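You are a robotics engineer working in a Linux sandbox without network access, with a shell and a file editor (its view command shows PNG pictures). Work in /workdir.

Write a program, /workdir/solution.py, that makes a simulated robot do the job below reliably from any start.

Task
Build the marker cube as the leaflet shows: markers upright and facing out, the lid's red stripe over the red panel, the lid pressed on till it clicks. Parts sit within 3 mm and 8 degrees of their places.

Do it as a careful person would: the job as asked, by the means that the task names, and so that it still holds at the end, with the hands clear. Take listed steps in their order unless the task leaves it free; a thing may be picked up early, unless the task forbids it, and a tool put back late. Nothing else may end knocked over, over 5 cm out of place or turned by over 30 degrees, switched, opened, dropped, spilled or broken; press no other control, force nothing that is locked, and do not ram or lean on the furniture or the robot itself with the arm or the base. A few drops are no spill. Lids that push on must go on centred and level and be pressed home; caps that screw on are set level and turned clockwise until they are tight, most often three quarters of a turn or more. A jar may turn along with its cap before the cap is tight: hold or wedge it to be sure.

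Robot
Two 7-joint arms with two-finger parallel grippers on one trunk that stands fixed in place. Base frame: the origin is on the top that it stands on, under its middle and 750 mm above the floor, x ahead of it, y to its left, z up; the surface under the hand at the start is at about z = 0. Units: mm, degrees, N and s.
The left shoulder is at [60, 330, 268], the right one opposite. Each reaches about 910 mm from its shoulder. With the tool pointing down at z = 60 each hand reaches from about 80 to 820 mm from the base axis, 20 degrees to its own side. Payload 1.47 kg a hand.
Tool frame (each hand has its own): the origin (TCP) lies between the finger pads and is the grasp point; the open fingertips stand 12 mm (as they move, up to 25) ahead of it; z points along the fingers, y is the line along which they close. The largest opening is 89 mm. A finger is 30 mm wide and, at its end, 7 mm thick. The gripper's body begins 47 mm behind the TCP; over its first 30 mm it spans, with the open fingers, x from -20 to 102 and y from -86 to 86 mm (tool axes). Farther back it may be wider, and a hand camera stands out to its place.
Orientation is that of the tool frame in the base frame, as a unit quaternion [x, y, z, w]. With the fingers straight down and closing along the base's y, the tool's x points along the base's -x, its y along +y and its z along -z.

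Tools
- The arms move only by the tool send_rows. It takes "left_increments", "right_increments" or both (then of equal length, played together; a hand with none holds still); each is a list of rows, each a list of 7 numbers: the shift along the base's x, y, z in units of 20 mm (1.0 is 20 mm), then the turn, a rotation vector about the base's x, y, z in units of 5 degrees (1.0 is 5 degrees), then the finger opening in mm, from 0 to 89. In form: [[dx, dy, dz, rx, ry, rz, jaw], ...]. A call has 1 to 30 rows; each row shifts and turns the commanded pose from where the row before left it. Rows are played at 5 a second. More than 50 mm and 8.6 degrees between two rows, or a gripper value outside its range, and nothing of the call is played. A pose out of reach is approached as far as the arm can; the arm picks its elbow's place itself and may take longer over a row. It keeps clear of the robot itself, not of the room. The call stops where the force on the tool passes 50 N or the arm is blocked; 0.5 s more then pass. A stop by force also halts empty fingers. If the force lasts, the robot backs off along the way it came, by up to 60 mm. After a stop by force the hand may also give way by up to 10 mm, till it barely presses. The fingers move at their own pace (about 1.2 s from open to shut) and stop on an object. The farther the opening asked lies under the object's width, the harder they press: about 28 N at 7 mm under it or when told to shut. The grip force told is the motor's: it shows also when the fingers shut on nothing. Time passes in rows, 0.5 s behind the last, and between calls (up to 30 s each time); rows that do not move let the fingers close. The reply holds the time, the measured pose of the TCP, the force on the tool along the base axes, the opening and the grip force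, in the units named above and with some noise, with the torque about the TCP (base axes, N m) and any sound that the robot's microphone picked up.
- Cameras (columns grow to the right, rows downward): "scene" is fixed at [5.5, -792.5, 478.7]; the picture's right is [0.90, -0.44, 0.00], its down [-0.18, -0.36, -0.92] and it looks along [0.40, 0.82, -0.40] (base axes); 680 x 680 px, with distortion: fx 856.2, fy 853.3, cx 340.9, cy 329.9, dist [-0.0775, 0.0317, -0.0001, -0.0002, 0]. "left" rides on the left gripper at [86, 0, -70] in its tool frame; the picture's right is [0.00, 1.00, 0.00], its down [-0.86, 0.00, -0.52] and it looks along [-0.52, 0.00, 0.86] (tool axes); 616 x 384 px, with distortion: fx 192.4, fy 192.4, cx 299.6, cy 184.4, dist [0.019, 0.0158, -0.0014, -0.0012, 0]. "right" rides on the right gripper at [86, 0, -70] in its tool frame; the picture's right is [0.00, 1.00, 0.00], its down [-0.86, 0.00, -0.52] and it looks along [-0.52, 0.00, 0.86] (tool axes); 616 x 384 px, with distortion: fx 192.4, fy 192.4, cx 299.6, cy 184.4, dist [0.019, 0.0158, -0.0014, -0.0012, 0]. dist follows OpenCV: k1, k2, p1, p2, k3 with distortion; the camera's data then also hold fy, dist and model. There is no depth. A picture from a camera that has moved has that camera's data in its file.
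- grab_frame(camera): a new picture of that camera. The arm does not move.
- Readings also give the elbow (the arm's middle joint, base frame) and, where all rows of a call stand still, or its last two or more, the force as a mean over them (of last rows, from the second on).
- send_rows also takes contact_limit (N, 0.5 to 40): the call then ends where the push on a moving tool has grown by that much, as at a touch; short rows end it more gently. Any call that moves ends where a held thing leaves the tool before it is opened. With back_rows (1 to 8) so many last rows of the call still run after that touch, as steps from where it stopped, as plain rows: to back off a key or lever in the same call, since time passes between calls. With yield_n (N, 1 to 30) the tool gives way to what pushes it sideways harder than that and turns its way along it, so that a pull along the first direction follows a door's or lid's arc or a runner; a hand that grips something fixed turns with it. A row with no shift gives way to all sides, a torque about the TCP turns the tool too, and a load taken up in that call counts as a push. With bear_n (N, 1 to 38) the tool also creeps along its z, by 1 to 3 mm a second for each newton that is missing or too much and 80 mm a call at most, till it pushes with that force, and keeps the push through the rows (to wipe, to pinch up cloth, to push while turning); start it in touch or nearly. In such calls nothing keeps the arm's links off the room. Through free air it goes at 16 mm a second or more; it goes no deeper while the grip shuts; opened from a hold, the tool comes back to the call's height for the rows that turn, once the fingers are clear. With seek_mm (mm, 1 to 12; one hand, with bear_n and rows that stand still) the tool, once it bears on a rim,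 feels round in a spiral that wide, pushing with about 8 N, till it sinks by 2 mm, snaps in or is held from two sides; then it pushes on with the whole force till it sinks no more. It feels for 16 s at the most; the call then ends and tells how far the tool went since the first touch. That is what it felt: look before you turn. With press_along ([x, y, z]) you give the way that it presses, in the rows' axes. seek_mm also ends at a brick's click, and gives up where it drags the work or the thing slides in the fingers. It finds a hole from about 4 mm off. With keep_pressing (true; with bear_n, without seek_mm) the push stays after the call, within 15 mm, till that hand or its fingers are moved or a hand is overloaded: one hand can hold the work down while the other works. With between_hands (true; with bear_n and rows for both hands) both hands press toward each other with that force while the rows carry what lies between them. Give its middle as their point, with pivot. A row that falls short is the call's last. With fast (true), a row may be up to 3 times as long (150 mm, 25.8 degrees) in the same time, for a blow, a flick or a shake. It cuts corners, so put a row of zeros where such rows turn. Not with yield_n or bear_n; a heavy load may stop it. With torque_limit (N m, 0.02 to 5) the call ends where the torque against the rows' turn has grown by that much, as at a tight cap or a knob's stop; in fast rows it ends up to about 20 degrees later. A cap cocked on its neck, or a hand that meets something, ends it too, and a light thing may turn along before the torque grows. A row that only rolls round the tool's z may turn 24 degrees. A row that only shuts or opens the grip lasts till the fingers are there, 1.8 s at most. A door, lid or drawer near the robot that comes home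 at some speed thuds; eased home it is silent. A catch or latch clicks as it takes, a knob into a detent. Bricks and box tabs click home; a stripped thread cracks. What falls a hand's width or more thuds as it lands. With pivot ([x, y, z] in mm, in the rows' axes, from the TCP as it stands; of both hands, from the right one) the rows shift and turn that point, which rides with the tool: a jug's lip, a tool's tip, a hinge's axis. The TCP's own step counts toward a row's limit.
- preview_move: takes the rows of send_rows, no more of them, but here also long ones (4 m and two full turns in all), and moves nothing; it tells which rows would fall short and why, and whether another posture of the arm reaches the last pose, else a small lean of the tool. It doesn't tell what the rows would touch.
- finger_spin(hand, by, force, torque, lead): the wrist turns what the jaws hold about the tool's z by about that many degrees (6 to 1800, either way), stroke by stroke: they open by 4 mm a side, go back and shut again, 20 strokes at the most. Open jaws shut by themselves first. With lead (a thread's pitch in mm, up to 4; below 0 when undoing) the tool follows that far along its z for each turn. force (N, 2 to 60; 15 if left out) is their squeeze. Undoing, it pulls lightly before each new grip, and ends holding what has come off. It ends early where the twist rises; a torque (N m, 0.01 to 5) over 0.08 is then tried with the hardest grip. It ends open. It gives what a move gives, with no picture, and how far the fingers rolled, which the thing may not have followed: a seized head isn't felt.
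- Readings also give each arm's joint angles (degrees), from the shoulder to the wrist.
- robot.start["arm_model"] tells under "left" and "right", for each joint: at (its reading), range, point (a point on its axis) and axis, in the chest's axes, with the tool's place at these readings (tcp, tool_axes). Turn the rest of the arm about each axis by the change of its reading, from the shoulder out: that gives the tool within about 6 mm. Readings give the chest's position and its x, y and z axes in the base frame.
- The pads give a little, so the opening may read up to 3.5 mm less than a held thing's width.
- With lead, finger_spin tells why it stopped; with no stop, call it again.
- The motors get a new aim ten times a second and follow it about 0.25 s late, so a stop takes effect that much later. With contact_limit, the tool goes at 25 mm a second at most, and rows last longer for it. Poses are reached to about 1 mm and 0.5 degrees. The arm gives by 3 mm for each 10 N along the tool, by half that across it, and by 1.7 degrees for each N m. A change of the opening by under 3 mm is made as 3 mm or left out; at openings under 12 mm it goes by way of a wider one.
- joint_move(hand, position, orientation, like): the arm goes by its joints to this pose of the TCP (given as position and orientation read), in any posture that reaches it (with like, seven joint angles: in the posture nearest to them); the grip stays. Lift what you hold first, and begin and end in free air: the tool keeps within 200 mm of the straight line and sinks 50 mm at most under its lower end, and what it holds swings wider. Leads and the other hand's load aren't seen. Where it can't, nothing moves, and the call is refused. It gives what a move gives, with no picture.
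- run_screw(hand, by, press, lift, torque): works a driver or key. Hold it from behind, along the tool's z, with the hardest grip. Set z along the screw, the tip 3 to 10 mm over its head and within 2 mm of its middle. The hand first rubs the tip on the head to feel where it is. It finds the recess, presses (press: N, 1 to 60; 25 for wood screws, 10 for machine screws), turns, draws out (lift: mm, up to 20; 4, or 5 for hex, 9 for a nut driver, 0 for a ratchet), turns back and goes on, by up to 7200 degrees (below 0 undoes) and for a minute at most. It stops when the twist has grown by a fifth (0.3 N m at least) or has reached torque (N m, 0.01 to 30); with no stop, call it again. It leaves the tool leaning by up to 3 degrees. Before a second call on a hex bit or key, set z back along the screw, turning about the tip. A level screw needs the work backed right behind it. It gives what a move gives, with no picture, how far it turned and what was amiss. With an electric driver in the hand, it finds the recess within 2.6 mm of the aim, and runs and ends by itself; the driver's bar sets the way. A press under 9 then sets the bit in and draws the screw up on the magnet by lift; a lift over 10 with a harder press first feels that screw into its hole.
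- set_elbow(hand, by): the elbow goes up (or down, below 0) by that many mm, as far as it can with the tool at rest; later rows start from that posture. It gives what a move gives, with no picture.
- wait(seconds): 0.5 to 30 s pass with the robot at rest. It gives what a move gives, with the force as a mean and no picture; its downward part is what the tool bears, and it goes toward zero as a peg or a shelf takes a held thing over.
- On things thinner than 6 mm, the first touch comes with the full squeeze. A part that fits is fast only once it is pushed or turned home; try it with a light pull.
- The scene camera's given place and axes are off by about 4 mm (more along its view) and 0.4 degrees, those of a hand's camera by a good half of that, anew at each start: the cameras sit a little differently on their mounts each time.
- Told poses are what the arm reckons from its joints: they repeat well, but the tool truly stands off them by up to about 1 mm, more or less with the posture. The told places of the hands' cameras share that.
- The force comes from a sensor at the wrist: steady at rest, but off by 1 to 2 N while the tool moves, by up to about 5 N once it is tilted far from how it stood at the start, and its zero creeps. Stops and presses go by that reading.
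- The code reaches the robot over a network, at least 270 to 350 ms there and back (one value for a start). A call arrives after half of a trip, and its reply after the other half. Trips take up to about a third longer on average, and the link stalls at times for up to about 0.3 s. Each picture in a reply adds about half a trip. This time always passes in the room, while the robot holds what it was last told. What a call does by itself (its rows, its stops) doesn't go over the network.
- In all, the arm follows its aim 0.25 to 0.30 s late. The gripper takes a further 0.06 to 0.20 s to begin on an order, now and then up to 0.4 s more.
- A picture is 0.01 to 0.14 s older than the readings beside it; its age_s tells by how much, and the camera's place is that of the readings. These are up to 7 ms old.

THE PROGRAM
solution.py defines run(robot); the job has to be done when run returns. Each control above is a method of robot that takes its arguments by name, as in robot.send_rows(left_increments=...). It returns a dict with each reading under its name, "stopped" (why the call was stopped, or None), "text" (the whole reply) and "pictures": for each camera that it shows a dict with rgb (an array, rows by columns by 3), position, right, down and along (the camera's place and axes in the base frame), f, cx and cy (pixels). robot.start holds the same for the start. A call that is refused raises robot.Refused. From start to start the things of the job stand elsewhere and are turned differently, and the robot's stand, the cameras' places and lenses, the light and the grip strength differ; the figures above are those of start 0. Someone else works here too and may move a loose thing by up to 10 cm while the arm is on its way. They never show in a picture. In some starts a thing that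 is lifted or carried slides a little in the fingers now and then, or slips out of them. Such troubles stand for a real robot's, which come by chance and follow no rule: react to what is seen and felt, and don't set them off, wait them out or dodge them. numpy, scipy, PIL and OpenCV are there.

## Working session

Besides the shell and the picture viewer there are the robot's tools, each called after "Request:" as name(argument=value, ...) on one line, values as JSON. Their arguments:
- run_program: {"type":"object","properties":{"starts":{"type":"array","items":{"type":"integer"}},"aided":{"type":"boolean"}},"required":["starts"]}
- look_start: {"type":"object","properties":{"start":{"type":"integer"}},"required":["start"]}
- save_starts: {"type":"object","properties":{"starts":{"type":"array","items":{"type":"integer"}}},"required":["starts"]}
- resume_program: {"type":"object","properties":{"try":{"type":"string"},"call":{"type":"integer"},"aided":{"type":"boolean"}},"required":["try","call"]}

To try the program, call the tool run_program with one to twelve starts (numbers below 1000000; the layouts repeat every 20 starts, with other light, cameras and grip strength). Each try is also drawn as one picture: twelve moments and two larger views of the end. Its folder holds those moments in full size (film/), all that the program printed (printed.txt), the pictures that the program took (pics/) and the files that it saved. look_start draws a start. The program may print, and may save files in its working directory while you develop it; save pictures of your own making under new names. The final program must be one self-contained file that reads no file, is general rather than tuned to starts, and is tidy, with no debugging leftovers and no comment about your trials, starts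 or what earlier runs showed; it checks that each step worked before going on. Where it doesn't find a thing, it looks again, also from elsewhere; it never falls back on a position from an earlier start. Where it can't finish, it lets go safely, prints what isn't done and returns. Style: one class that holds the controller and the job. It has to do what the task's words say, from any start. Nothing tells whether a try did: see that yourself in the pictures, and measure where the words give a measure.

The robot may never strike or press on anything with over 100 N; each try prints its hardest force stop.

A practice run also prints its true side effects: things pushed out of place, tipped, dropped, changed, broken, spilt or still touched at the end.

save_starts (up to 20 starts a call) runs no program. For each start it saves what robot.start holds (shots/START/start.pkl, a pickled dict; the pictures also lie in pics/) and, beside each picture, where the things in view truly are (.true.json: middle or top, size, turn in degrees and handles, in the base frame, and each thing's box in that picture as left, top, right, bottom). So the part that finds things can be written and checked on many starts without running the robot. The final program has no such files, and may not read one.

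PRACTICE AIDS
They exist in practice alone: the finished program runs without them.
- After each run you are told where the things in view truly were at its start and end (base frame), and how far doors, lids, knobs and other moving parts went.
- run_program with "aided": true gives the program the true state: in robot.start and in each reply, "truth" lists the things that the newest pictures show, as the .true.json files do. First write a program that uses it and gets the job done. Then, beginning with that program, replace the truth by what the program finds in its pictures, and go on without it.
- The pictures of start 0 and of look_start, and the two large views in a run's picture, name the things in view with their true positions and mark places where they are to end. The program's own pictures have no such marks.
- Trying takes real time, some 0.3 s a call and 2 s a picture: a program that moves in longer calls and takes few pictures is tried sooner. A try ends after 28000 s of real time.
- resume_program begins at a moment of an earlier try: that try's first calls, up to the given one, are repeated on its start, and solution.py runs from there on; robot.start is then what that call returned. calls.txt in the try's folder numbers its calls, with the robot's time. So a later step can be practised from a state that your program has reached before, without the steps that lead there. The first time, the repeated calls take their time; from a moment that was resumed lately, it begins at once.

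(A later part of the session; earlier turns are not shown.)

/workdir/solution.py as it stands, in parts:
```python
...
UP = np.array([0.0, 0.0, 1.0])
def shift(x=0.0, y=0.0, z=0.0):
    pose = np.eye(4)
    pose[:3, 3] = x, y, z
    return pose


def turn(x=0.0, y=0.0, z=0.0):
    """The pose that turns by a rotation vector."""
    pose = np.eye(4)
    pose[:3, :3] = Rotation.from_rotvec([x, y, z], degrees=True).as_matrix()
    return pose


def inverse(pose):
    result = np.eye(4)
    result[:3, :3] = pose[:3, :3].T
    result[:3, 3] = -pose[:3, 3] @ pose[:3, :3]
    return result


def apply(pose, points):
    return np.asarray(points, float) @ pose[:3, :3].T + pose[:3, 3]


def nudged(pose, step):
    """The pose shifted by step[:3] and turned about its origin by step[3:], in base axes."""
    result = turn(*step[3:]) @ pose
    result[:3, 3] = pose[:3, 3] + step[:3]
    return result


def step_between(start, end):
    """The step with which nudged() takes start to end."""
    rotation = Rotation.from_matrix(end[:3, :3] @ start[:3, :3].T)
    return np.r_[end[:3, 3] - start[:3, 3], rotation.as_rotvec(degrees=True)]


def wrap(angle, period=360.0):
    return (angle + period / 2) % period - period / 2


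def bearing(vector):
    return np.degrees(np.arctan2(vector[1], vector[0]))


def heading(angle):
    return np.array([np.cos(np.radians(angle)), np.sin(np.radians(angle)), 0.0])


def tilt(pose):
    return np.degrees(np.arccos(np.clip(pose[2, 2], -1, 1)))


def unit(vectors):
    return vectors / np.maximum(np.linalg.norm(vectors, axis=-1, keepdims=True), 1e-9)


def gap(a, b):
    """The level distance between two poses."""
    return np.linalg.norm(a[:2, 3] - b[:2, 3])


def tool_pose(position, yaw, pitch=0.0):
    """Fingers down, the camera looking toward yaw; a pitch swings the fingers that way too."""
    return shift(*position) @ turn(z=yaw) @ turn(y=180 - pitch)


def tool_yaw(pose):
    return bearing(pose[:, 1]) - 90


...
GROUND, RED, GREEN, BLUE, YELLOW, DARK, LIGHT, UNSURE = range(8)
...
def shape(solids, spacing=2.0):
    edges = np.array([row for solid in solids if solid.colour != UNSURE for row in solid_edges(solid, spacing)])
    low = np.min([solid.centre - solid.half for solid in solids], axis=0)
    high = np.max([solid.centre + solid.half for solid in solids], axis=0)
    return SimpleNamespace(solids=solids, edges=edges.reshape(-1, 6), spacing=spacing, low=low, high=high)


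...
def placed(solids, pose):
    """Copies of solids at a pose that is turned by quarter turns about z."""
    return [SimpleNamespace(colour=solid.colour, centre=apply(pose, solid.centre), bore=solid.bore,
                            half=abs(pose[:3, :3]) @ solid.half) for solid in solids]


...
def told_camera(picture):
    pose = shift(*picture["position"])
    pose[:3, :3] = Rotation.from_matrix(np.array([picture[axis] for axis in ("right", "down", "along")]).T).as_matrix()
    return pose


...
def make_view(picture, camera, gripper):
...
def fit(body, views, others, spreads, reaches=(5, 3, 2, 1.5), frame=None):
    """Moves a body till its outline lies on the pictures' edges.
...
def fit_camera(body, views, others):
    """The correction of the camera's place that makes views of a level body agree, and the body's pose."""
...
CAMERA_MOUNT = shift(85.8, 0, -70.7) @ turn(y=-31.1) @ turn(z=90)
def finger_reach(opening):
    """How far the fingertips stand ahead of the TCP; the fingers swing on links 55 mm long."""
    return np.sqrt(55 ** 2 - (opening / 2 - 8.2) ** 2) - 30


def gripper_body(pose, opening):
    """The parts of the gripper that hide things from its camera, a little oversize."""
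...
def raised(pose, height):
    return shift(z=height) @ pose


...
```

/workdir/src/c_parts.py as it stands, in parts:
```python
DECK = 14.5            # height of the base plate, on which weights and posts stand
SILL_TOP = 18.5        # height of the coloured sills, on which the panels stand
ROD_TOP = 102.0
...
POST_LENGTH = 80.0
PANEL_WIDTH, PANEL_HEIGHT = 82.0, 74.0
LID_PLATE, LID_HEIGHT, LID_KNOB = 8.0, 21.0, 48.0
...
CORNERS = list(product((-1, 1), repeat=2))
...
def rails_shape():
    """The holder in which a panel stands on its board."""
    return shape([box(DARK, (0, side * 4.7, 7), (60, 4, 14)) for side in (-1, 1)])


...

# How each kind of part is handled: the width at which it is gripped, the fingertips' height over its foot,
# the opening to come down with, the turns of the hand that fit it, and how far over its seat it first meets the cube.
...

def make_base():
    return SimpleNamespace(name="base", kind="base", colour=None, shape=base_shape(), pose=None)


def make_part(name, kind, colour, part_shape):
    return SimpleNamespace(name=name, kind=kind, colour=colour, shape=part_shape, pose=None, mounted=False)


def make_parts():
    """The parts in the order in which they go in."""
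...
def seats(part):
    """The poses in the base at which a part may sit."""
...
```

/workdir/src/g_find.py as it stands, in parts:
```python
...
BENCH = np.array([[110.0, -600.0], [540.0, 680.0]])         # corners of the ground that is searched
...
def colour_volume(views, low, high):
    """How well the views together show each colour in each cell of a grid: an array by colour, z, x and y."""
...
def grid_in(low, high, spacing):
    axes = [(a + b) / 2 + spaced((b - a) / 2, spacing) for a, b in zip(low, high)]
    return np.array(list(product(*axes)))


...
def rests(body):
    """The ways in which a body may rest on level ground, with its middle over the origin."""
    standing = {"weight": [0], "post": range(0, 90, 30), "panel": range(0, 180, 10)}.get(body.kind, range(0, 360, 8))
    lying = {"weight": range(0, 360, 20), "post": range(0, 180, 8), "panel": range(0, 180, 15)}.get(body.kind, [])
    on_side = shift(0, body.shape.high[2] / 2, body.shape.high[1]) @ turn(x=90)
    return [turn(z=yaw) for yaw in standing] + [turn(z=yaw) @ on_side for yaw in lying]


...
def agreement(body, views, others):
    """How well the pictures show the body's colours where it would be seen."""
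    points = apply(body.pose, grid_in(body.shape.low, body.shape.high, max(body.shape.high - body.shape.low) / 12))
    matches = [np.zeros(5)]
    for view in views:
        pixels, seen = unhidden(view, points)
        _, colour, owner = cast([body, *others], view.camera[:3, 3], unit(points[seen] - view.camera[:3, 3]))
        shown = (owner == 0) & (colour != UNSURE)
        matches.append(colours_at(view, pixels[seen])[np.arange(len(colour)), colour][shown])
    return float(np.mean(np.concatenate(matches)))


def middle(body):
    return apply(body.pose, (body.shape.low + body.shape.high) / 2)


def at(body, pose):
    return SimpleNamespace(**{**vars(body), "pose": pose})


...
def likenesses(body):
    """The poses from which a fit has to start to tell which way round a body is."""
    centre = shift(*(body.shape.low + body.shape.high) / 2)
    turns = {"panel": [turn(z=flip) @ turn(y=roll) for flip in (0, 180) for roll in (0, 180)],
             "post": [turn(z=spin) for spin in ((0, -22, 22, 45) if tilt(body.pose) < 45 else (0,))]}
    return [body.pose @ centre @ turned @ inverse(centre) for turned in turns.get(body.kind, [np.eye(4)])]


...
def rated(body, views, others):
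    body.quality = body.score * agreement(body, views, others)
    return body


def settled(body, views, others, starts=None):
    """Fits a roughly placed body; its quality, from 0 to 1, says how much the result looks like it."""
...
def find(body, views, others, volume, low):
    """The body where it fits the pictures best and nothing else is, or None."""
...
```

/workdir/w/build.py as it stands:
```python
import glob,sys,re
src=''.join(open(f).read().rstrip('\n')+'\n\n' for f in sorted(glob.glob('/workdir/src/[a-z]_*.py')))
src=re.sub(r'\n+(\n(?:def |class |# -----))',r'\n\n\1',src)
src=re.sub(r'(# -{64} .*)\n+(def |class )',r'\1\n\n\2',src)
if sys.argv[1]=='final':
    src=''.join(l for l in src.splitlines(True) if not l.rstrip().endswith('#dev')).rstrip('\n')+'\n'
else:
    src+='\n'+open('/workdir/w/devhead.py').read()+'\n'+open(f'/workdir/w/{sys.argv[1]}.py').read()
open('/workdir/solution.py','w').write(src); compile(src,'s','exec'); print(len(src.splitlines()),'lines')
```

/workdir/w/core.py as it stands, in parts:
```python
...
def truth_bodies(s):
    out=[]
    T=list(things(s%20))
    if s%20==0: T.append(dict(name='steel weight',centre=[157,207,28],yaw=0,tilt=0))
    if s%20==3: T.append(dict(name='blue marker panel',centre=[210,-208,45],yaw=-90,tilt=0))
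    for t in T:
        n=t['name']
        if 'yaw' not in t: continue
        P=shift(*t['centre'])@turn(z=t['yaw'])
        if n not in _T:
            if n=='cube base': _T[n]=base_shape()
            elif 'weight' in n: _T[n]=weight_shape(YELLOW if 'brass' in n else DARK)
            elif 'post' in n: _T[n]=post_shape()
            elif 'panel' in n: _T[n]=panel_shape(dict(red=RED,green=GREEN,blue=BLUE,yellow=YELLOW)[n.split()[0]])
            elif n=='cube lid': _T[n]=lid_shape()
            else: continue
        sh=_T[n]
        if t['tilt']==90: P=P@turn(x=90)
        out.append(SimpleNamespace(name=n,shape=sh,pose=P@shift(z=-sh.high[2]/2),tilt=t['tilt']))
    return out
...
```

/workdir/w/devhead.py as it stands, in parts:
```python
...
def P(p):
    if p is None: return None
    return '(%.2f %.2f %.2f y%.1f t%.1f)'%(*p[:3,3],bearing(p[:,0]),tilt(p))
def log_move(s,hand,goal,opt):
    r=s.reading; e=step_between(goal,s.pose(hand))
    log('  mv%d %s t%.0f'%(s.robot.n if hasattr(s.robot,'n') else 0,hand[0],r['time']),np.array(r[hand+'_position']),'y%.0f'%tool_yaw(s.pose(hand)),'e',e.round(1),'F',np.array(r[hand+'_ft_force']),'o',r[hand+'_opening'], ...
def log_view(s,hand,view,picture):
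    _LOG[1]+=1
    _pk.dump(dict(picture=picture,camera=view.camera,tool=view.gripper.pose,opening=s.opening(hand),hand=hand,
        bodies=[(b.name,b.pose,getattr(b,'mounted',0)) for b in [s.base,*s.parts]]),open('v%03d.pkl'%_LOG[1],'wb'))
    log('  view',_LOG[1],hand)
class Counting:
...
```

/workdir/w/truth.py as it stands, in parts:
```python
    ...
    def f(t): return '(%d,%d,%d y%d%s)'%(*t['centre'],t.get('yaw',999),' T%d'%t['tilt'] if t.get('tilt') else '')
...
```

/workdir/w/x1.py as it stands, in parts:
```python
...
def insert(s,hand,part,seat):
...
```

View /tmp/a.png

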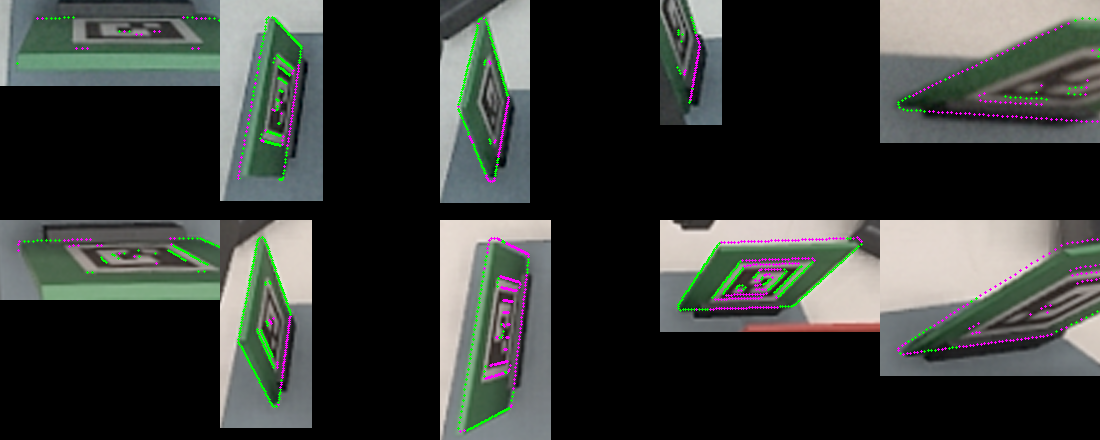

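```bash
cd /workdir; python - <<'EOF'
p='src/g_find.py'; s=open(p).read()
s=s.replace("shown = (owner == 0) & (colour != UNSURE)","shown = (owner == 0) & (colour == body.colour if body.colour else colour != UNSURE)")
s=s.replace('''    turns = {"panel": [turn(z=flip) @ turn(y=roll) for flip in (0, 180) for roll in (0, 180)],
             "post": [turn(z=spin) for spin in ((0, -22, 22, 45) if tilt(body.pose) < 45 else (0,))]}
    return [body.pose @ centre @ turned @ inverse(centre) for turned in turns.get(body.kind, [np.eye(4)])]''','''    standing = tilt(body.pose) < 45
    spins = {"panel": (0, 180), "post": (0, -22, 22, 45) if standing else (0,)}.get(body.kind, (0,))
    rolls = (0,) if standing or body.kind != "panel" else (0, 180)
    return [body.pose @ centre @ turn(z=spin) @ turn(y=roll) @ inverse(centre) for spin in spins for roll in rolls]''')
open(p,'w').write(s)

p='src/c_parts.py'; s=open(p).read()
a=s.index('# How each kind of part is handled'); b=s.index('def make_base():')
s=s[:a]+'''# How each kind of part is taken from the top: its width there, the fingertips' height over its foot, the opening to
# come down with, the turns and pitches of the hand that fit it, and how far over its seat it first meets the cube.
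KINDS = {"weight": SimpleNamespace(width=14, tips=27, opening=28, turns=range(0, 360, 15), pitches=(0, -20, 20),
                                   entry=6),
         "post": SimpleNamespace(width=18, tips=52, opening=32, turns=range(0, 360, 90), pitches=(0, -20, 20),
                                 entry=ROD_TOP - DECK),
         "panel": SimpleNamespace(width=4, tips=46, opening=22, turns=(0, 180), pitches=(0, -20, 20, -35, 35),
                                  entry=DECK + POST_LENGTH - SILL_TOP),
         "lid": SimpleNamespace(width=LID_KNOB, tips=LID_PLATE + 1.5, opening=66, turns=range(0, 360, 90), pitches=(0,),
                                entry=ROD_TOP - DECK - POST_LENGTH)}

# How a part that lies is taken from the side: its width there, the opening, how far from its foot the fingers
# grip, and how far their tips pass its axis.
SIDE_GRIPS = {"weight": SimpleNamespace(width=22, opening=34, height=10, past=6),
              "post": SimpleNamespace(width=18, opening=32, height=25, past=5),
              "panel": SimpleNamespace(width=PANEL_WIDTH, opening=89, height=PANEL_HEIGHT / 2, past=2.5)}


'''+s[b:]
s=s.replace("shape=part_shape, pose=None, mounted=False)","shape=part_shape, pose=None, seat=None,\n                           mounted=False, lost=False, failures=[])")
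open(p,'w').write(s)
EOF
cat > src/h_plan.py <<'EOF'

# ---------------------------------------------------------------- the arms

HANDS = ("left", "right")
OTHER = {"left": "right", "right": "left"}
SIDE = {"left": 1, "right": -1}
SHOULDERS = {hand: np.array([60.0, 330.0 * SIDE[hand], 268.0]) for hand in HANDS}
PARKED = {hand: tool_pose((250, 530 * SIDE[hand], 340), 120 * SIDE[hand]) for hand in HANDS}
SURVEY = {hand: [tool_pose((x, y * SIDE[hand], z), yaw * SIDE[hand])
                 for x, y, z, yaw in ((330, 400, 300, 90), (300, 380, 220, 180), (330, 200, 220, 90), (330, 130, 240, 0))]
          for hand in HANDS}
CLEAR_HEIGHT = 128.0        # over everything on the bench, the finished cube included


def azimuth(hand, pose):
    return bearing(pose[:3, 3] - SHOULDERS[hand])


def twist(hand, pose):
    """How far the wrist is rolled from its middle, where the camera is on the side away from the shoulder."""
    return wrap(tool_yaw(pose) - azimuth(hand, pose) - 180)


def route(hand, start, goal, height):
    """Up to a height, across and down, rolling the wrist the way that keeps it off its limit."""
    first, last = (raised(pose, max(0, height - pose[2, 3])) for pose in (start, goal))
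    roll = twist(hand, last) - twist(hand, first)
    leans = [turn(z=-tool_yaw(pose)) @ shift(*-pose[:3, 3]) @ pose for pose in (first, last)]
    count = int(max(abs(roll) / 32, gap(first, last) / 135)) + 1
    poses = [first] if first[2, 3] > start[2, 3] + 0.5 else []
    for share in np.arange(1, count + 1) / count:
        place = shift(*(first[:3, 3] * (1 - share) + last[:3, 3] * share))
        yaw = azimuth(hand, place) + 180 + twist(hand, first) + share * roll
        poses.append(place @ turn(z=yaw) @ nudged(leans[0], share * step_between(*leans)))
    return [*poses, goal] if last[2, 3] > goal[2, 3] + 0.5 else poses


def strain(hand, pose):
    """How near a pose brings the arm, elbow up, to the ends of its reach or of its wrist's travel."""
    along = pose[:3, 2]
    wrist = pose[:3, 3] - 247 * along - SHOULDERS[hand]
    outward = heading(bearing(wrist))
    joint = wrist - 76 * unit(outward - (outward @ along) * along)
    span = np.linalg.norm(joint)
    bend = np.arccos(np.clip((span ** 2 + 360 ** 2 - 298 ** 2) / (2 * span * 360), -1, 1))
    slope = np.arcsin(joint[2] / span) - bend - np.radians(12.4)
    hinge = np.cross(np.cos(slope) * outward + np.sin(slope) * UP, along)
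    flex = np.degrees(np.arcsin(np.linalg.norm(hinge))) * np.sign(hinge @ np.cross(UP, outward))
    roll = SIDE[hand] * np.degrees(np.arctan2(hinge @ pose[:3, 0], -hinge @ pose[:3, 1]))
    excess = [(145 - span) / 8, (120 - span) / 2, (span - 590) / 20, (span - 625) / 2, (22 - flex) / 4,
              (roll - 95) / 15, (-roll - 130) / 10, (abs(roll) - 152) / 2]
    return np.maximum(excess, 0).sum() + abs(roll + 50) / 300 + span / 1000


# ---------------------------------------------------------------- choosing grips

def gripper_blocks(opening):
    """The gripper as blocks seen along the fingers, mirrored in y: middle, half sizes and how far ahead they end."""
    inner, tip = opening / 2, finger_reach(opening)
    return np.array([(0, inner + 3.5, 15, 3.5, tip), (0, inner + 7, 15, 7, tip - 13), (0, inner + 22, 15, 17, tip - 37),
                     (0, inner + 34, 15, 14, -35), (0, 0, 30, 53, -47), (90, 0, 16, 15, -58), (55, 0, 25, 7, -80),
                     (-40, 0, 14, 17, -87), (0, 0, 45, 45, -153)])


def obstacle_points(bodies):
    """Points all over the bodies, the arms' columns and the pole between them."""
    points = [SHOULDERS[hand] * [1, 1, 0] + 62 * heading(angle) + height * UP
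              for hand in HANDS for angle in range(0, 360, 15) for height in range(0, 340, 20)]
    points += [30 * heading(angle) + height * UP for angle in range(0, 360, 30) for height in range(0, 500, 20)]
    for body in bodies:
        inside = [grid_in(solid.centre - solid.half, solid.centre + solid.half, 8) for solid in body.shape.solids]
        points += list(apply(body.pose, np.vstack([body.shape.edges[::3, :3], *inside])))
    return np.array(points)


def crowding(pose, opening, obstacles, back):
    """How near the gripper comes to obstacles on its way to a pose, and to the clutter behind x = back."""
    blocks = gripper_blocks(opening)
    local = apply(inverse(pose), obstacles)
    local = local[(abs(local[:, :2]) < 125).all(1) & (local[:, 2] < 45)]
    local[:, 1] = abs(local[:, 1])
    aside = (abs(local[:, None, :2] - blocks[:, :2]) - blocks[:, 2:4]).max(-1)
    room = np.maximum(aside, local[:, None, 2] - blocks[:, 4]).min(initial=50)
    corners = apply(pose, [(x + a * wide, b * (y + long), front) for x, y, wide, long, front in blocks for a, b in CORNERS])
    beyond = np.max(corners[:, 0] - 0.7 * corners[:, 2]) - back
    return max(0, 12 - room) / 8 + max(0, 4 - room) * 1.5 + max(0, beyond) / 12


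def top_grip(part, yaw, pitch=0):
    """A grip from the top, with which a part can be put in; pose is the tool's in the part's frame."""
    kind = KINDS[part.kind]
    tips = tool_pose(UP * (kind.tips + 0.17 * abs(pitch)), yaw, pitch)
    return SimpleNamespace(pose=tips @ shift(z=-finger_reach(kind.width)), width=kind.width, opening=kind.opening,
                           depth=part.shape.high[2] - kind.tips + 0.2 * abs(pitch), yaw=yaw, pitch=pitch, spin=None)


def side_grip(part, spin, roll):
    """A grip from the side, which leaves the top free for the other hand."""
    side = SIDE_GRIPS[part.kind]
    tips = turn(z=spin) @ tool_pose((0, -side.past, side.height), -90, 90) @ turn(z=roll)
    return SimpleNamespace(pose=tips @ shift(z=-finger_reach(side.width)), width=side.width, opening=side.opening,
                           depth=part.shape.high[1] + side.past, roll=roll, spin=spin)


def grips(part):
    """The grips with which the fingers point roughly down on a part as it rests."""
    kind = KINDS[part.kind]
    found = [top_grip(part, yaw, pitch) for yaw in kind.turns for pitch in kind.pitches]
    if part.kind in SIDE_GRIPS:
        spin = min(kind.turns, key=lambda spin: (part.pose @ side_grip(part, spin, 0).pose)[2, 2])
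        found += [side_grip(part, spin, roll) for roll in (0, 180)]
    return [grip for grip in found if tilt(part.pose @ grip.pose) > 135]


def meeting(giver, part, grip, base):
    """Where a part is handed over, leaning toward the other hand and away from the base; and that hand's grip."""
    spin = (0 if giver == "left" else 180) - grip.spin
    pose = shift(290, -120 if base.pose[1, 3] > 0 else 120, 160) @ turn(x=45 * SIDE[giver]) @ turn(z=spin)
    return pose, top_grip(part, 180 - spin)


def seat_turns(part):
    """The turns about its own axis with which a part fits its seat."""
    return KINDS[part.kind].turns if part.kind in ("weight", "post") else (0,)
EOF
cat > src/m_arm.py <<'EOF'

# ---------------------------------------------------------------- the controller and the job

ATTEMPTS = 8                # for each part
NUDGES = [(0, 0), (0, 0)] + [radius * heading(angle)[:2] for radius, count in ((0.8, 6), (1.6, 9))
                             for angle in np.arange(count) * 360 / count]


class CubeBuilder:
    """Finds the parts, puts them in one by one and checks each step; a step that fails raises RuntimeError."""

    def __init__(self, robot):
        self.robot, self.reading = robot, robot.start
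        self.jaw = {hand: 89.0 for hand in HANDS}
        self.offset = {hand: np.zeros(3) for hand in HANDS}
        self.correction = {hand: np.eye(4) for hand in HANDS}
        self.loads = {}
        self.base, self.parts, self.holders = make_base(), make_parts(), []
        self.back = BENCH[1, 0]

    # ------------------------------------------------------------ moving

    def pose(self, hand):
        """The hand's pose, in the same frame as the places that its camera is told to have."""
        pose = shift(*(self.reading[f"{hand}_position"] + self.offset[hand]))
        pose[:3, :3] = Rotation.from_quat(self.reading[f"{hand}_orientation"]).as_matrix()
        return pose

    def opening(self, hand):
        return self.reading[f"{hand}_opening"]

    def play(self, hand, rows, **options):
        """Plays rows, keeps track of what the hands carry and says whether a touch ended the call."""
        self.reading = self.robot.send_rows(**{f"{hand}_increments": rows}, **options)
        log_move(self, hand, options)  #dev
        stopped = self.reading["stopped"] or ""
        for carrier, load in list(self.loads.items()):
            load.part.pose = self.pose(carrier) @ load.hold
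            if self.opening(carrier) < load.width - 2.5 or (carrier == hand and "left the tool" in stopped):
                load.part.lost = True
                del self.loads[carrier]
                raise RuntimeError("it slipped out of the fingers")
        if stopped and not options:
            raise RuntimeError(f"the {hand} arm was stopped")
        return bool(stopped)

    def move(self, hand, *poses, pace=35.0, **options):
        """Moves along straight lines through the poses; says whether a touch ended the move."""
        rows, last = [], self.pose(hand)
        self.goal = poses[-1]  #dev
        for pose in poses:
            step = step_between(last, pose)
            count = int(max(np.linalg.norm(step[:3]) / pace, np.linalg.norm(step[3:]) / 8.2)) + 1
            rows += [[*(step[:3] / count / 20).tolist(), *(step[3:] / count / 5).tolist(), self.jaw[hand]]] * count
            last = pose
        for first in range(0, len(rows), 30):
            if self.play(hand, rows[first:first + 30], **options):
                return True
        if not options and abs(step_between(last, self.pose(hand))).max() > 10:
            raise RuntimeError(f"the {hand} arm fell short")
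        return False

    def set_jaw(self, hand, opening):
        self.jaw[hand] = float(opening)
        self.play(hand, [[0] * 6 + [self.jaw[hand]]])

    def let_go(self, hand):
        self.set_jaw(hand, self.loads.pop(hand).grip.opening)

    def clear_height(self, hand):
        """The TCP's height at which the fingers and what they carry pass over everything."""
        load = self.loads.get(hand)
        if load is None:
            return CLEAR_HEIGHT + 28
        corners = list(product(*zip(load.part.shape.low, load.part.shape.high)))
        return CLEAR_HEIGHT + max(28, self.pose(hand)[2, 3] - apply(self.pose(hand) @ load.hold, corners)[:, 2].min())

    def travel(self, hand, goal):
        self.move(hand, *route(hand, self.pose(hand), goal, self.clear_height(hand)))

    def swivelled(self, hand):
        """Whether the elbow has wandered far to the side."""
        return abs(self.reading[f"{hand}_joint angles"][2]) > 55

    def unwind(self, hand):
        """Goes by the joints to the parking place, into the arm's natural posture."""
        goal, side = PARKED[hand], SIDE[hand]
        like = [-side * azimuth(hand, goal), -40, 0, 135, 0, 85, side * twist(hand, goal)]
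        self.reading = self.robot.joint_move(hand=hand, position=goal[:3, 3].tolist(), like=[float(a) for a in like],
                                             orientation=Rotation.from_matrix(goal[:3, :3]).as_quat().tolist())
        self.goal = goal; log_move(self, hand, 'joint')  #dev

    def park(self, hand):
        if gap(self.pose(hand), PARKED[hand]) > 20:
            self.travel(hand, PARKED[hand])
        if abs(self.reading[f"{hand}_joint angles"][2]) > 30:
            self.unwind(hand)

    def take_turn(self, hand):
        """Gets the other arm out of the way and this one into a good posture."""
        self.park(OTHER[hand])
        if self.swivelled(hand) and hand not in self.loads:
            self.park(hand)

    # ------------------------------------------------------------ looking

    def look(self, hand):
        picture = self.robot.grab_frame(camera=hand)["pictures"][hand]
        tool = told_camera(picture) @ inverse(CAMERA_MOUNT)
        self.offset[hand] += 0.25 * (tool - self.pose(hand))[:3, 3]
        loads = [at(load.part, tool @ load.hold) for carrier, load in self.loads.items() if carrier == hand]
        view = make_view(picture, told_camera(picture) @ self.correction[hand], gripper_body(tool, self.opening(hand)), loads)
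        log_view(self, hand, view, picture)  #dev
        return view

    def look_from(self, hand, pose):
        self.travel(hand, pose)
        return self.look(hand)

    def bodies(self, besides=None):
        """What is known to be on the bench."""
        absent = [besides, *(load.part for load in self.loads.values())]
        loose = [part for part in self.parts if not part.mounted and not part.lost]
        return [body for body in [self.base, *loose, *self.holders]
                if body.pose is not None and all(body is not other for other in absent)]

    def look_over(self, hand):
        """Views of the hand's half of the bench."""
        self.take_turn(hand)
        return [self.look_from(hand, pose) for pose in SURVEY[hand]]

    def look_round(self, hand, place):
        """Views of a place from three sides."""
        views = []
        for roll in (-110, -20, 70):
            yaw = azimuth(hand, shift(*place)) + 180 + SIDE[hand] * roll
            spot = np.clip((place + 50 * heading(yaw))[:2], (260, -560), (430, 600))
            outward = spot - SHOULDERS[hand][:2]
            spot = SHOULDERS[hand][:2] + unit(outward) * min(np.linalg.norm(outward), 620)
            views.append(self.look_from(hand, tool_pose((*spot, 215), yaw)))
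        return views

    def spot(self, body, views, low, high, volume=None):
        """Searches the views for a body between two corners of the ground; says whether it was found."""
        volume = colour_volume(views, low, high) if volume is None else volume
        found = find(body, views, self.bodies(body), volume, low)
        log('spot', body.name, found and (P(found.pose), round(found.quality, 2)))  #dev
        if found is not None:
            body.pose, body.lost = found.pose, False
        return found is not None

    def search(self, body, hand):
        """Looks for a body round the place where it was last, then all over the bench."""
        views = []
        if body.pose is not None:
            self.take_turn(hand)
            place = middle(body)
            views = self.look_round(hand, place)
            if self.spot(body, views, np.maximum(place[:2] - 180, BENCH[0]), np.minimum(place[:2] + 180, BENCH[1])):
                return
        for looker in (OTHER[hand], hand):
            views += self.look_over(looker)
        if not self.spot(body, views, *BENCH):
            raise RuntimeError(f"the {body.name} is nowhere to be seen")

    def sight(self, body, views, starts=None, others=()):
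        """Fits a body to close views; says whether it is where it was thought to be."""
        fitted = settled(body, views, [*self.bodies(body), *others], starts)
        log('sight', body.name, P(fitted.pose), 'moved', step_between(body.pose, fitted.pose).round(1), 'q', fitted.quality, fitted.score, fitted.seen)  #dev
        if fitted.quality > CONFIRMED:
            body.pose = fitted.pose
        return fitted.quality > CONFIRMED

    def sight_load(self, hand, view):
        """Finds how the carried part lies in the fingers, where it may have slid down."""
        load, tool = self.loads[hand], view.gripper.pose
        bare = SimpleNamespace(**{**vars(view), "loads": ()})
        frame = tool_pose(apply(tool, 12 * UP), tool_yaw(tool))
        fits = [fit(at(load.part, raised(tool @ load.hold, -slide)), [bare], self.bodies(), [0.4, 0.5, 5, 0.3, 1, 0.3],
                    (3, 2, 1.5), frame) for slide in (0, 4, 8, 12)]
        best = max(fits, key=lambda fitted: fitted.score)
        best = fits[0] if fits[0].score > best.score - 0.08 else best
        log('load', step_between(inverse(load.grip.pose), inverse(tool) @ best.pose), [round(f.score, 2) for f in fits], best.seen)  #dev
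        if best.score > 0.6 and best.seen > 25:
            load.hold = inverse(tool) @ best.pose
            view.loads = [best]

    def calibrate(self, hand):
        """Looks at the base from four sides to find where the hand's camera truly sits."""
        self.take_turn(hand)
        views = []
        for roll, back, height in ((-120, 60, 175), (-45, 10, 145), (30, 60, 145), (100, 10, 175)):
            yaw = azimuth(hand, self.base.pose) + 180 + SIDE[hand] * roll
            views.append(self.look_from(hand, tool_pose(self.base.pose[:3, 3] + back * heading(yaw) + height * UP, yaw)))
        level = at(self.base, shift(*self.base.pose[:2, 3]) @ turn(z=bearing(self.base.pose[:, 0])))
        correction, pose, score = fit_camera(level, views, self.bodies(self.base))
        log('calibrate', hand, step_between(np.eye(4), correction), P(pose), score)  #dev
        if score > 0.8:
            self.correction[hand], self.base.pose = self.correction[hand] @ correction, pose
        return score > 0.8

    def survey(self):
        """Sets the arms in order, calibrates both cameras on the base and notes where the parts are."""
        for hand in HANDS:
            self.move(hand, raised(self.pose(hand), max(0, 340 - self.pose(hand)[2, 3])))
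        for hand in HANDS:
            self.unwind(hand)
        views = {hand: self.look_over(hand) for hand in HANDS}
        if not self.spot(self.base, sum(views.values(), []), *BENCH):
            self.search(self.base, "right")
        for hand in HANDS[::-1]:
            for _ in range(3):
                if self.calibrate(hand):
                    break
                self.search(self.base, hand)
            else:
                raise RuntimeError(f"the {hand} camera could not be calibrated")
            for view in views[hand]:
                view.camera = view.camera @ self.correction[hand]
        views = sum(views.values(), [])
        volume = colour_volume(views, *BENCH)
        for part in self.parts[::-1]:
            if self.spot(part, views, *BENCH, volume) and part.kind == "panel" and tilt(part.pose) < 10:
                self.holders.append(SimpleNamespace(shape=rails_shape(), pose=part.pose))
        self.back = max(body.pose[0, 3] for body in self.bodies()) + 25
EOF
cat > src/n_job.py <<'EOF'
    # ------------------------------------------------------------ planning

    def effort(self, hand, pose, opening, obstacles):
        """How awkward it is for a hand to go down to a pose."""
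        return (max(strain(hand, pose), strain(hand, raised(pose, 120))) + (180 - tilt(pose)) / 25
                + crowding(pose, opening, obstacles, self.back))

    def best_seating(self, hand, part, grip, obstacles):
        """The least effort with which a hand puts a part in, and the seat turned to suit it."""
        turned = [part.seat @ turn(z=spin) for spin in seat_turns(part)]
        efforts = [self.effort(hand, self.base.pose @ seat @ grip.pose, grip.opening, obstacles) for seat in turned]
        return min(efforts), turned[np.argmin(efforts)]

    def choose_grip(self, part, hands=HANDS):
        """The hand and the grip that make the least effort of taking a part and putting it in."""
        obstacles = obstacle_points(self.bodies(part))
        plans = []
        for hand, grip in product(hands, grips(part)):
            pose = part.pose @ grip.pose
            failures = sum(tried == hand and np.linalg.norm(step_between(place, pose)) < 35 for tried, place in part.failures)
            plans.append([self.effort(hand, pose, grip.opening, obstacles) + 0.8 * failures, hand, grip])
        if not plans:
            part.lost = True
            raise RuntimeError("it lies so that it can't be gripped")
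        plans = sorted(plans, key=lambda plan: plan[0])[:20]
        for plan in plans:
            _, hand, grip = plan
            if grip.spin is not None:
                pose, taking = meeting(hand, part, grip, self.base)
                plan[0] += 2 + strain(hand, pose @ grip.pose) / 3
                hand, grip = OTHER[hand], taking
            plan[0] += self.best_seating(hand, part, grip, obstacles)[0]
        log('plans', [(round(c, 1), h[0], round(tool_yaw(part.pose @ g.pose)), getattr(g, 'pitch', 'side')) for c, h, g in sorted(plans, key=lambda plan: plan[0])[:4]])  #dev
        return min(plans, key=lambda plan: plan[0])[1:]

    def lookout(self, hand, pose):
        """A pose near the given one, and clear of the bench, with the camera more nearly over the work."""
        pose = raised(pose, max(0, self.clear_height(hand) - 10 - pose[2, 3]))
        shifted = [shift(*aside * heading(tool_yaw(pose))) @ pose for aside in (65, 45, 25, 0)]
        obstacles = obstacle_points([])
        efforts = [strain(hand, pose) + crowding(pose, self.jaw[hand], obstacles, self.back) for pose in shifted]
        return shifted[np.argmin(efforts + 0.3 * np.arange(4))]

    # ------------------------------------------------------------ taking parts

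    def close_on(self, hand, part, grip):
        """Comes down on a part from just short of it, shuts the fingers and checks what they hold."""
        goal = part.pose @ grip.pose
        self.move(hand, goal @ shift(z=-grip.depth - 4))
        self.move(hand, goal @ shift(z=-grip.depth - 2), goal, contact_limit=6, pace=5)
        if np.linalg.norm(step_between(goal, self.pose(hand))[:3]) > 4:
            raise RuntimeError("the fingers met something on their way to it")
        self.set_jaw(hand, max(0, grip.width - 10))
        if not max(1, grip.width - 3.5) < self.opening(hand) < grip.width + 2:
            self.set_jaw(hand, grip.opening)
            raise RuntimeError("the fingers did not close on it properly")
        error = step_between(inverse(grip.pose), inverse(self.pose(hand)) @ part.pose)
        hold = nudged(inverse(grip.pose), error * [1, 0, 1, 0, 1, 0])
        return SimpleNamespace(part=part, grip=grip, hold=hold, width=self.opening(hand))

    def pick_up(self, part):
        """Looks at a part from over it and from close by, grips it and lifts it; returns the hand."""
        if part.lost or part.pose is None:
            self.search(part, "left" if part.pose is None or part.pose[1, 3] > 0 else "right")
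        hand, grip = self.choose_grip(part)
        self.take_turn(hand)
        part.failures.append((hand, part.pose @ grip.pose))
        self.jaw[hand] = 89.0
        views = [self.look_from(hand, self.lookout(hand, part.pose @ grip.pose))]
        part.lost = not self.sight(part, views, likenesses(part) if part.kind == "post" else None)
        if not part.lost:
            part.failures.pop()
            hand, grip = self.choose_grip(part, [hand])
            part.failures.append((hand, part.pose @ grip.pose))
            self.jaw[hand] = float(grip.opening)
            short = part.pose @ grip.pose @ shift(z=-grip.depth - 10)
            self.move(hand, *route(hand, self.pose(hand), short, self.pose(hand)[2, 3]))
            views.append(self.look(hand))
            part.lost = not self.sight(part, views)
        if part.lost:
            part.failures.pop()
            raise RuntimeError("it is not where it was")
        self.loads[hand] = self.close_on(hand, part, grip)
        part.failures.pop()
        self.move(hand, raised(self.pose(hand), 20), pace=5)
        return hand

    def hand_over(self, giver):
        """Shows a part that is held from the side to the other hand, which takes it from the top."""
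        taker, load = OTHER[giver], self.loads[giver]
        part = load.part
        self.take_turn(giver)
        pose, grip = meeting(giver, part, load.grip, self.base)
        shown = pose @ load.grip.pose
        self.travel(giver, tool_pose(shown[:3, 3], tool_yaw(shown)))
        self.move(giver, shown)
        self.jaw[taker] = 89.0
        far = part.pose @ grip.pose @ shift(z=-150)
        self.travel(taker, tool_pose(far[:3, 3], tool_yaw(far)))
        self.move(taker, far, part.pose @ grip.pose @ shift(x=-50, z=-grip.depth - 55))
        others = [gripper_body(self.pose(giver), self.opening(giver))]
        views = [self.look(taker)]
        for close in (False, True):
            if not self.sight(part, views, others=others):
                raise RuntimeError("it can't be made out in the other hand")
            load.hold = inverse(self.pose(giver)) @ part.pose
            if not close:
                self.jaw[taker] = float(grip.opening)
                self.move(taker, part.pose @ grip.pose @ shift(z=-grip.depth - 10))
                views.append(self.look(taker))
        taken = self.close_on(taker, part, grip)
        self.let_go(giver)
        self.loads[taker] = taken
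        self.move(giver, self.pose(giver) @ shift(z=-70))
        self.move(giver, tool_pose(self.pose(giver)[:3, 3] + (0, 60 * SIDE[giver], 0), tool_yaw(shown)))
        self.park(giver)
        self.move(taker, tool_pose(self.pose(taker)[:3, 3], tool_yaw(far)))
        return taker

    # ------------------------------------------------------------ putting parts in

    def over_seat(self, hand, seat, height, nudge=(0, 0)):
        """The hand's pose that has its load so high over the seat."""
        return self.base.pose @ shift(*nudge, height) @ seat @ inverse(self.loads[hand].hold)

    def shifted_over_seat(self, hand, seat, height, nudge):
        """The same by a shift alone, which puts the load's foot right however the hand leans."""
        foot = (self.pose(hand) @ self.loads[hand].hold)[:3, 3]
        return shift(*(apply(self.base.pose @ seat, (*nudge, height)) - foot)) @ self.pose(hand)

    def aim(self, hand, views):
        """Takes one more picture and fits both the load and the base to it."""
        views.append(self.look(hand))
        self.sight_load(hand, views[-1])
        if not self.sight(self.base, views):
            self.search(self.base, hand)
            raise RuntimeError("the base is not where it was")

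    def put_in(self, hand):
        """Brings the load over its seat, lowers it till it is home, and lets go."""
        load = self.loads[hand]
        part, entry = load.part, KINDS[load.part.kind].entry
        self.take_turn(hand)
        seat = self.best_seating(hand, part, load.grip, obstacle_points(self.bodies()))[1]
        self.travel(hand, self.lookout(hand, self.over_seat(hand, seat, entry)))
        views = []
        self.aim(hand, views)
        self.move(hand, self.over_seat(hand, seat, ROD_TOP + 12 - seat[2, 3]), self.over_seat(hand, seat, entry + 10))
        self.aim(hand, views)
        self.move(hand, self.over_seat(hand, seat, entry + 7))
        for number, nudge in enumerate(NUDGES):
            if number == 1:
                self.aim(hand, [])
            heights = (entry + 3.5, -3.5)
            self.move(hand, *(self.shifted_over_seat(hand, seat, height, nudge) for height in heights), pace=4,
                      contact_limit=6)
            height = (inverse(self.base.pose @ seat) @ part.pose)[2, 3]
            log('INSERT', part.name, number, 'height', height, (inverse(self.base.pose @ seat) @ part.pose)[:2, 3])  #dev
            if height < (4.5 if part.kind == "lid" else 3):
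                break
            self.move(hand, self.shifted_over_seat(hand, seat, entry + 6, nudge), pace=10)
        else:
            raise RuntimeError("it does not go in")
        if part.kind == "lid":
            self.press_lid(hand)
        self.let_go(hand)
        self.check_seat(hand, part, seat)

    def press_lid(self, hand):
        for force in (30, 38):
            self.play(hand, [[0] * 6 + [self.jaw[hand]]] * 3, bear_n=force)
            if self.reading.get("heard"):
                return
        raise RuntimeError("it does not click")

    def check_seat(self, hand, part, seat):
        """Looks whether a part sits in its seat; if so, it counts as a piece of the base from now on."""
        part.pose, part.lost = self.base.pose @ seat, True
        self.jaw[hand] = max(self.jaw[hand], float(KINDS[part.kind].opening))
        view = self.look_from(hand, self.lookout(hand, self.pose(hand)))
        whole = at(self.base, self.base.pose)
        whole.shape = shape(self.base.shape.solids + placed(part.shape.solids, turn_less(seat)))
        whole = settled(whole, [view], self.bodies(self.base))
        bare = at(self.base, whole.pose)
        fitted = fit(at(part, whole.pose @ seat), [view], [bare, *self.bodies(self.base)], [1, 1, 4, 1, 1, 1], (4, 2.5, 1.5))
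        fitted = rated(fitted, [view], [bare, *self.bodies(self.base)])
        error = step_between(whole.pose @ seat, fitted.pose)
        log('check', part.name, 'whole', whole.quality, step_between(self.base.pose, whole.pose).round(1), 'part', fitted.quality, fitted.score, fitted.seen, error)  #dev
        if whole.quality < CONFIRMED or fitted.quality < 0.3 or np.linalg.norm(error[:3]) > 3:
            raise RuntimeError("it is not seen in its seat")
        self.base.pose, self.base.shape, part.mounted = whole.pose, whole.shape, True

    # ------------------------------------------------------------ the job

    def recover(self):
        """Opens empty fingers and draws both hands back from the work."""
        for hand in HANDS:
            pose = self.pose(hand)
            if hand not in self.loads and self.jaw[hand] < 20:
                self.set_jaw(hand, 22)
            if pose[2, 3] < self.clear_height(hand) - 15:
                self.move(hand, raised(pose, self.clear_height(hand) - pose[2, 3]))

    def mount(self, part):
        taken = [other.seat for other in self.parts if other.mounted]
        part.seat = next(seat for seat in seats(part) if not any(np.allclose(seat, other) for other in taken))
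        for _ in range(ATTEMPTS):
            log('====', part.name)  #dev
            try:
                hand = next(iter(self.loads), None) or self.pick_up(part)
                if self.loads[hand].grip.spin is not None:
                    hand = self.hand_over(hand)
                self.put_in(hand)
                return
            except RuntimeError as trouble:
                print(f"{part.name}: {trouble}")
                log('TROUBLE', part.name, trouble)  #dev
                self.recover()
        raise RuntimeError(f"the {part.name} could not be put in")

    def build(self):
        try:
            self.survey()
            for part in self.parts:
                self.mount(part)
            print("The marker cube is built.")
        except (RuntimeError, self.robot.Refused) as trouble:
            print(f"Stopped: {trouble}. Not in place:", ", ".join(part.name for part in self.parts if not part.mounted))
        for hand in HANDS:
            self.park(hand)


def run(robot):
    CubeBuilder(robot).build()
EOF
sed -i 's/^RECOGNISED = .*/&\nCONFIRMED = 0.45                                            # the same for close views/' src/g_find.py
python - <<'EOF'
p='/workdir/src/n_job.py'; s=open(p).read()
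s=s.replace("placed(part.shape.solids, turn_less(seat))","placed(part.shape.solids, part.seat)")
open(p,'w').write(s)
p='/workdir/w/devhead.py'; s=open(p).read()
s=s.replace("def log_move(s,hand,goal,opt):\n    r=s.reading; e=step_between(goal,s.pose(hand))","def log_move(s,hand,opt):\n    r=s.reading; e=step_between(getattr(s,'goal',s.pose(hand)),s.pose(hand))")
s=s.replace("opening=s.opening(hand),hand=hand,","opening=s.opening(hand),hand=hand,loads=[(l.name,l.pose) for l in view.loads],")
open(p,'w').write(s)
EOF
cat > w/full.py <<'EOF'
def run(robot):
    CubeBuilder(Counting(robot)).build()
EOF
python w/build.py full
cat > w/p1.py <<'EOF'
import sys; sys.path.insert(0,'/workdir/w')
exec(open('/workdir/solution.py').read())
from core import truth_bodies
log=lambda *a: out.append(a)
for lay in map(int,sys.argv[1:]):
    s=CubeBuilder(SimpleNamespace(start={})); B=truth_bodies(lay); s.base.pose=[b for b in B if b.name=='cube base'][0].pose
    for p in s.parts:
        for b in B:
            if b.name.replace(' marker','').replace('cube ','')==p.name: p.pose=b.pose; B.remove(b); break
    s.back=max(b.pose[0,3] for b in s.bodies())+25; o='L%d '%lay
    for p in s.parts:
        out=[]
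        taken=[q.seat for q in s.parts if q.mounted]; p.seat=next(x for x in seats(p) if not any(np.allclose(x,t) for t in taken))
        if p.pose is not None:
            h,g=s.choose_grip(p); c=out[0][1][0]
            o+=' |%s %.1f%s%d%s'%(p.name[:2],c[0],c[1],c[2],'p%s'%c[3] if c[3] else '')
        p.mounted=True; s.base.shape=shape(s.base.shape.solids+placed(p.shape.solids,p.seat))
    print(o)
EOF
cd w; time (python p1.py 0 1 2 3 4 5 6 7 8 9 > /tmp/o1 & python p1.py 10 11 12 13 14 15 16 17 18 19 > /tmp/o2; wait); cat /tmp/o1 /tmp/o2
```

```text
1349 lines
L0  |br 0.9l-200 |br 7.6l-98pside |st 1.2r-15 |co 1.0l82 |co 0.9l82 |co 0.8l82 |co 0.7l82 |ye 2.3r-270 |gr 1.6r-90 |bl 2.2l-270 |re 1.6r-90 |li 1.1r-181
L1  |br 1.0l-191 |br 1.0l-216 |st 0.8l83 |co 1.0l-270 |co 1.0l-270 |co 0.9l-270 |co 0.9l-270 |ye 2.0r-270 |gr 1.5r-90 |bl 2.1r-90 |re 1.4r-270 |li 1.2r-199
L2  |br 1.0l-190 |br 1.2l-196 |st 0.7l75 |co 1.0l-267 |co 0.9l-267 |co 0.8l-267 |co 0.8l-267 |ye 2.0r-270 |gr 1.6r-90 |bl 1.5r-90 |re 1.4r-270 |li 0.7r-97
L3  |br 0.6l-239 |br 7.8l-86pside |st 3.0l-228p20 |co 0.8l-270 |co 0.9l-270 |co 0.8l-270 |co 0.8l-180 |ye 1.9r-90 |gr 3.2r-270 |bl 1.6l-270 |re 1.2r-90 |li 0.7l63
L4  |br 1.2l-176 |br 1.1l85 |st 3.5r-2pside |co 1.0l-270 |co 0.9l-270 |co 1.0l-270 |co 0.8l-270 |ye 1.5r-90 |gr 1.9r-90 |bl 2.4r-270 |re 1.8r-270 |li 1.0r-50
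L5  |br 0.9l67 |br 0.9l-204 |st 1.2r-77 |co 1.0l-270 |co 0.9l-270 |co 1.0l-270 |co 1.0l-270 |ye 1.8r-88 |gr 2.1r-268 |bl 2.3r-268 |re 1.2r-88 |li 1.4l-174
L6  |br 2.4r-52 |br 0.8l-198 |st 3.5l-192p20 |co 1.0l87 |co 0.9l87 |co 0.8l87 |co 0.8l87 |ye 2.1l-270 |gr 1.6r-90 |bl 1.5l-270 |re 2.4r-270 |li 1.2l50
L7  |br 0.8l-195 |br 1.2r-57 |st 1.3r-76 |co 0.8l81 |co 0.8l81 |co 0.8l81 |co 0.8l81 |ye 1.9r-90 |gr 2.0r-90 |bl 3.9l-270 |re 1.2r-90 |li 1.0r-134
L8  |br 1.1l-183 |br 7.5l89pside |st 1.7l-236 |co 0.9l-270 |co 0.9l-270 |co 0.9l-270 |co 0.9l-270 |ye 1.7r-90 |gr 2.1r-90 |bl 2.5r-270 |re 1.3r-90 |li 1.2r-76
L9  |br 1.2l-183 |br 3.3l-92pside |st 3.2l0pside |co 0.9l-270 |co 1.0l-270 |co 0.9l-270 |co 0.9r-90 |ye 1.7r-270 |gr 2.1r-270 |bl 1.1r-90 |re 1.5r-90 |li 1.0r-229
L10  |br 0.9l-181 |br 1.1l-209 |st 0.7l-260 |co 0.9l-270 |co 0.9l-270 |co 0.9l-270 |co 0.9l-270 |ye 1.9r-90 |gr 2.0r-270 |bl 2.6r-90p20 |re 1.1r-90 |li 1.1r-177
L11  |br 0.7l-203 |br 1.2l-192 |st 1.2l-243 |co 1.0l-270 |co 1.0l-270 |co 0.9l-270 |co 0.8l-270 |ye 2.0r-270 |gr 1.6r-90 |bl 2.1r-90 |re 1.4r-270 |li 1.1l-260
L12  |br 0.9l-216 |br 0.9l-205 |st 3.4r-1pside |co 1.0l88 |co 1.0l88 |co 0.9l88 |co 0.9l88 |ye 2.0r-90 |gr 2.1r-270 |bl 2.1r-90 |re 1.3r-90 |li 1.1r-85
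L13  |br 0.9l-178 |br 0.7l-255 |st 3.5r-88pside |co 1.0l-270 |co 0.8l-270 |co 0.9l-270 |co 0.8l-270 |ye 1.5r-90 |gr 2.0r-90 |bl 2.4r-270 |re 1.8r-270 |li 1.1r-94
L14  |br 1.0l-176 |br 1.1l-198 |st 7.9r-182pside |co 1.1l-268 |co 1.0l-268 |co 0.9l-268 |co 0.9l-268 |ye 2.0r-270 |gr 1.5r-90 |bl 2.1r-90 |re 1.5r-270 |li 1.0r-177
L15  |br 0.7l-216 |br 0.8l-195 |st 2.8l-213p20 |co 1.0l-270 |co 0.9l-270 |co 1.0l-270 |co 0.8l-270 |ye 1.5r-90 |gr 1.9r-90 |bl 2.4r-270 |re 1.7r-270 |li 1.1r-82
L16  |br 0.7l-205 |br 1.2l-177 |st 1.2r-63 |co 1.0l-270 |co 0.9l-270 |co 0.9l-270 |co 0.8l-270 |ye 1.7r-90 |gr 1.7r-90 |bl 2.4r-90 |re 1.6r-270 |li 1.2r-136
L17  |br 0.7l-235 |br 1.2l-207 |st 0.8l-205 |co 0.9l-270 |co 1.0l-270 |co 0.9l-270 |co 0.9l-270 |ye 1.9r-90 |gr 1.9r-270 |bl 1.9r-90 |re 1.2r-90 |li 1.1l-270
L18  |br 0.7l-256 |br 4.2r-92pside |st 1.2l-239 |co 1.0l-270 |co 0.9l-270 |co 0.9l-270 |co 0.8l-270 |ye 1.5r-90 |gr 1.9r-90 |bl 2.4r-270 |re 1.7r-270 |li 1.3r-37
L19  |br 1.0l-179 |br 1.6l-226 |st 1.0r-61 |co 1.0l-270 |co 0.9l-270 |co 0.8l-270 |co 0.8l-270 |ye 2.2r-270 |gr 1.5r-90 |bl 4.6r-270p20 |re 1.4r-270 |li 0.7r-64
real	0m26.431s
user	0m51.465s
sys	0m0.185s
```

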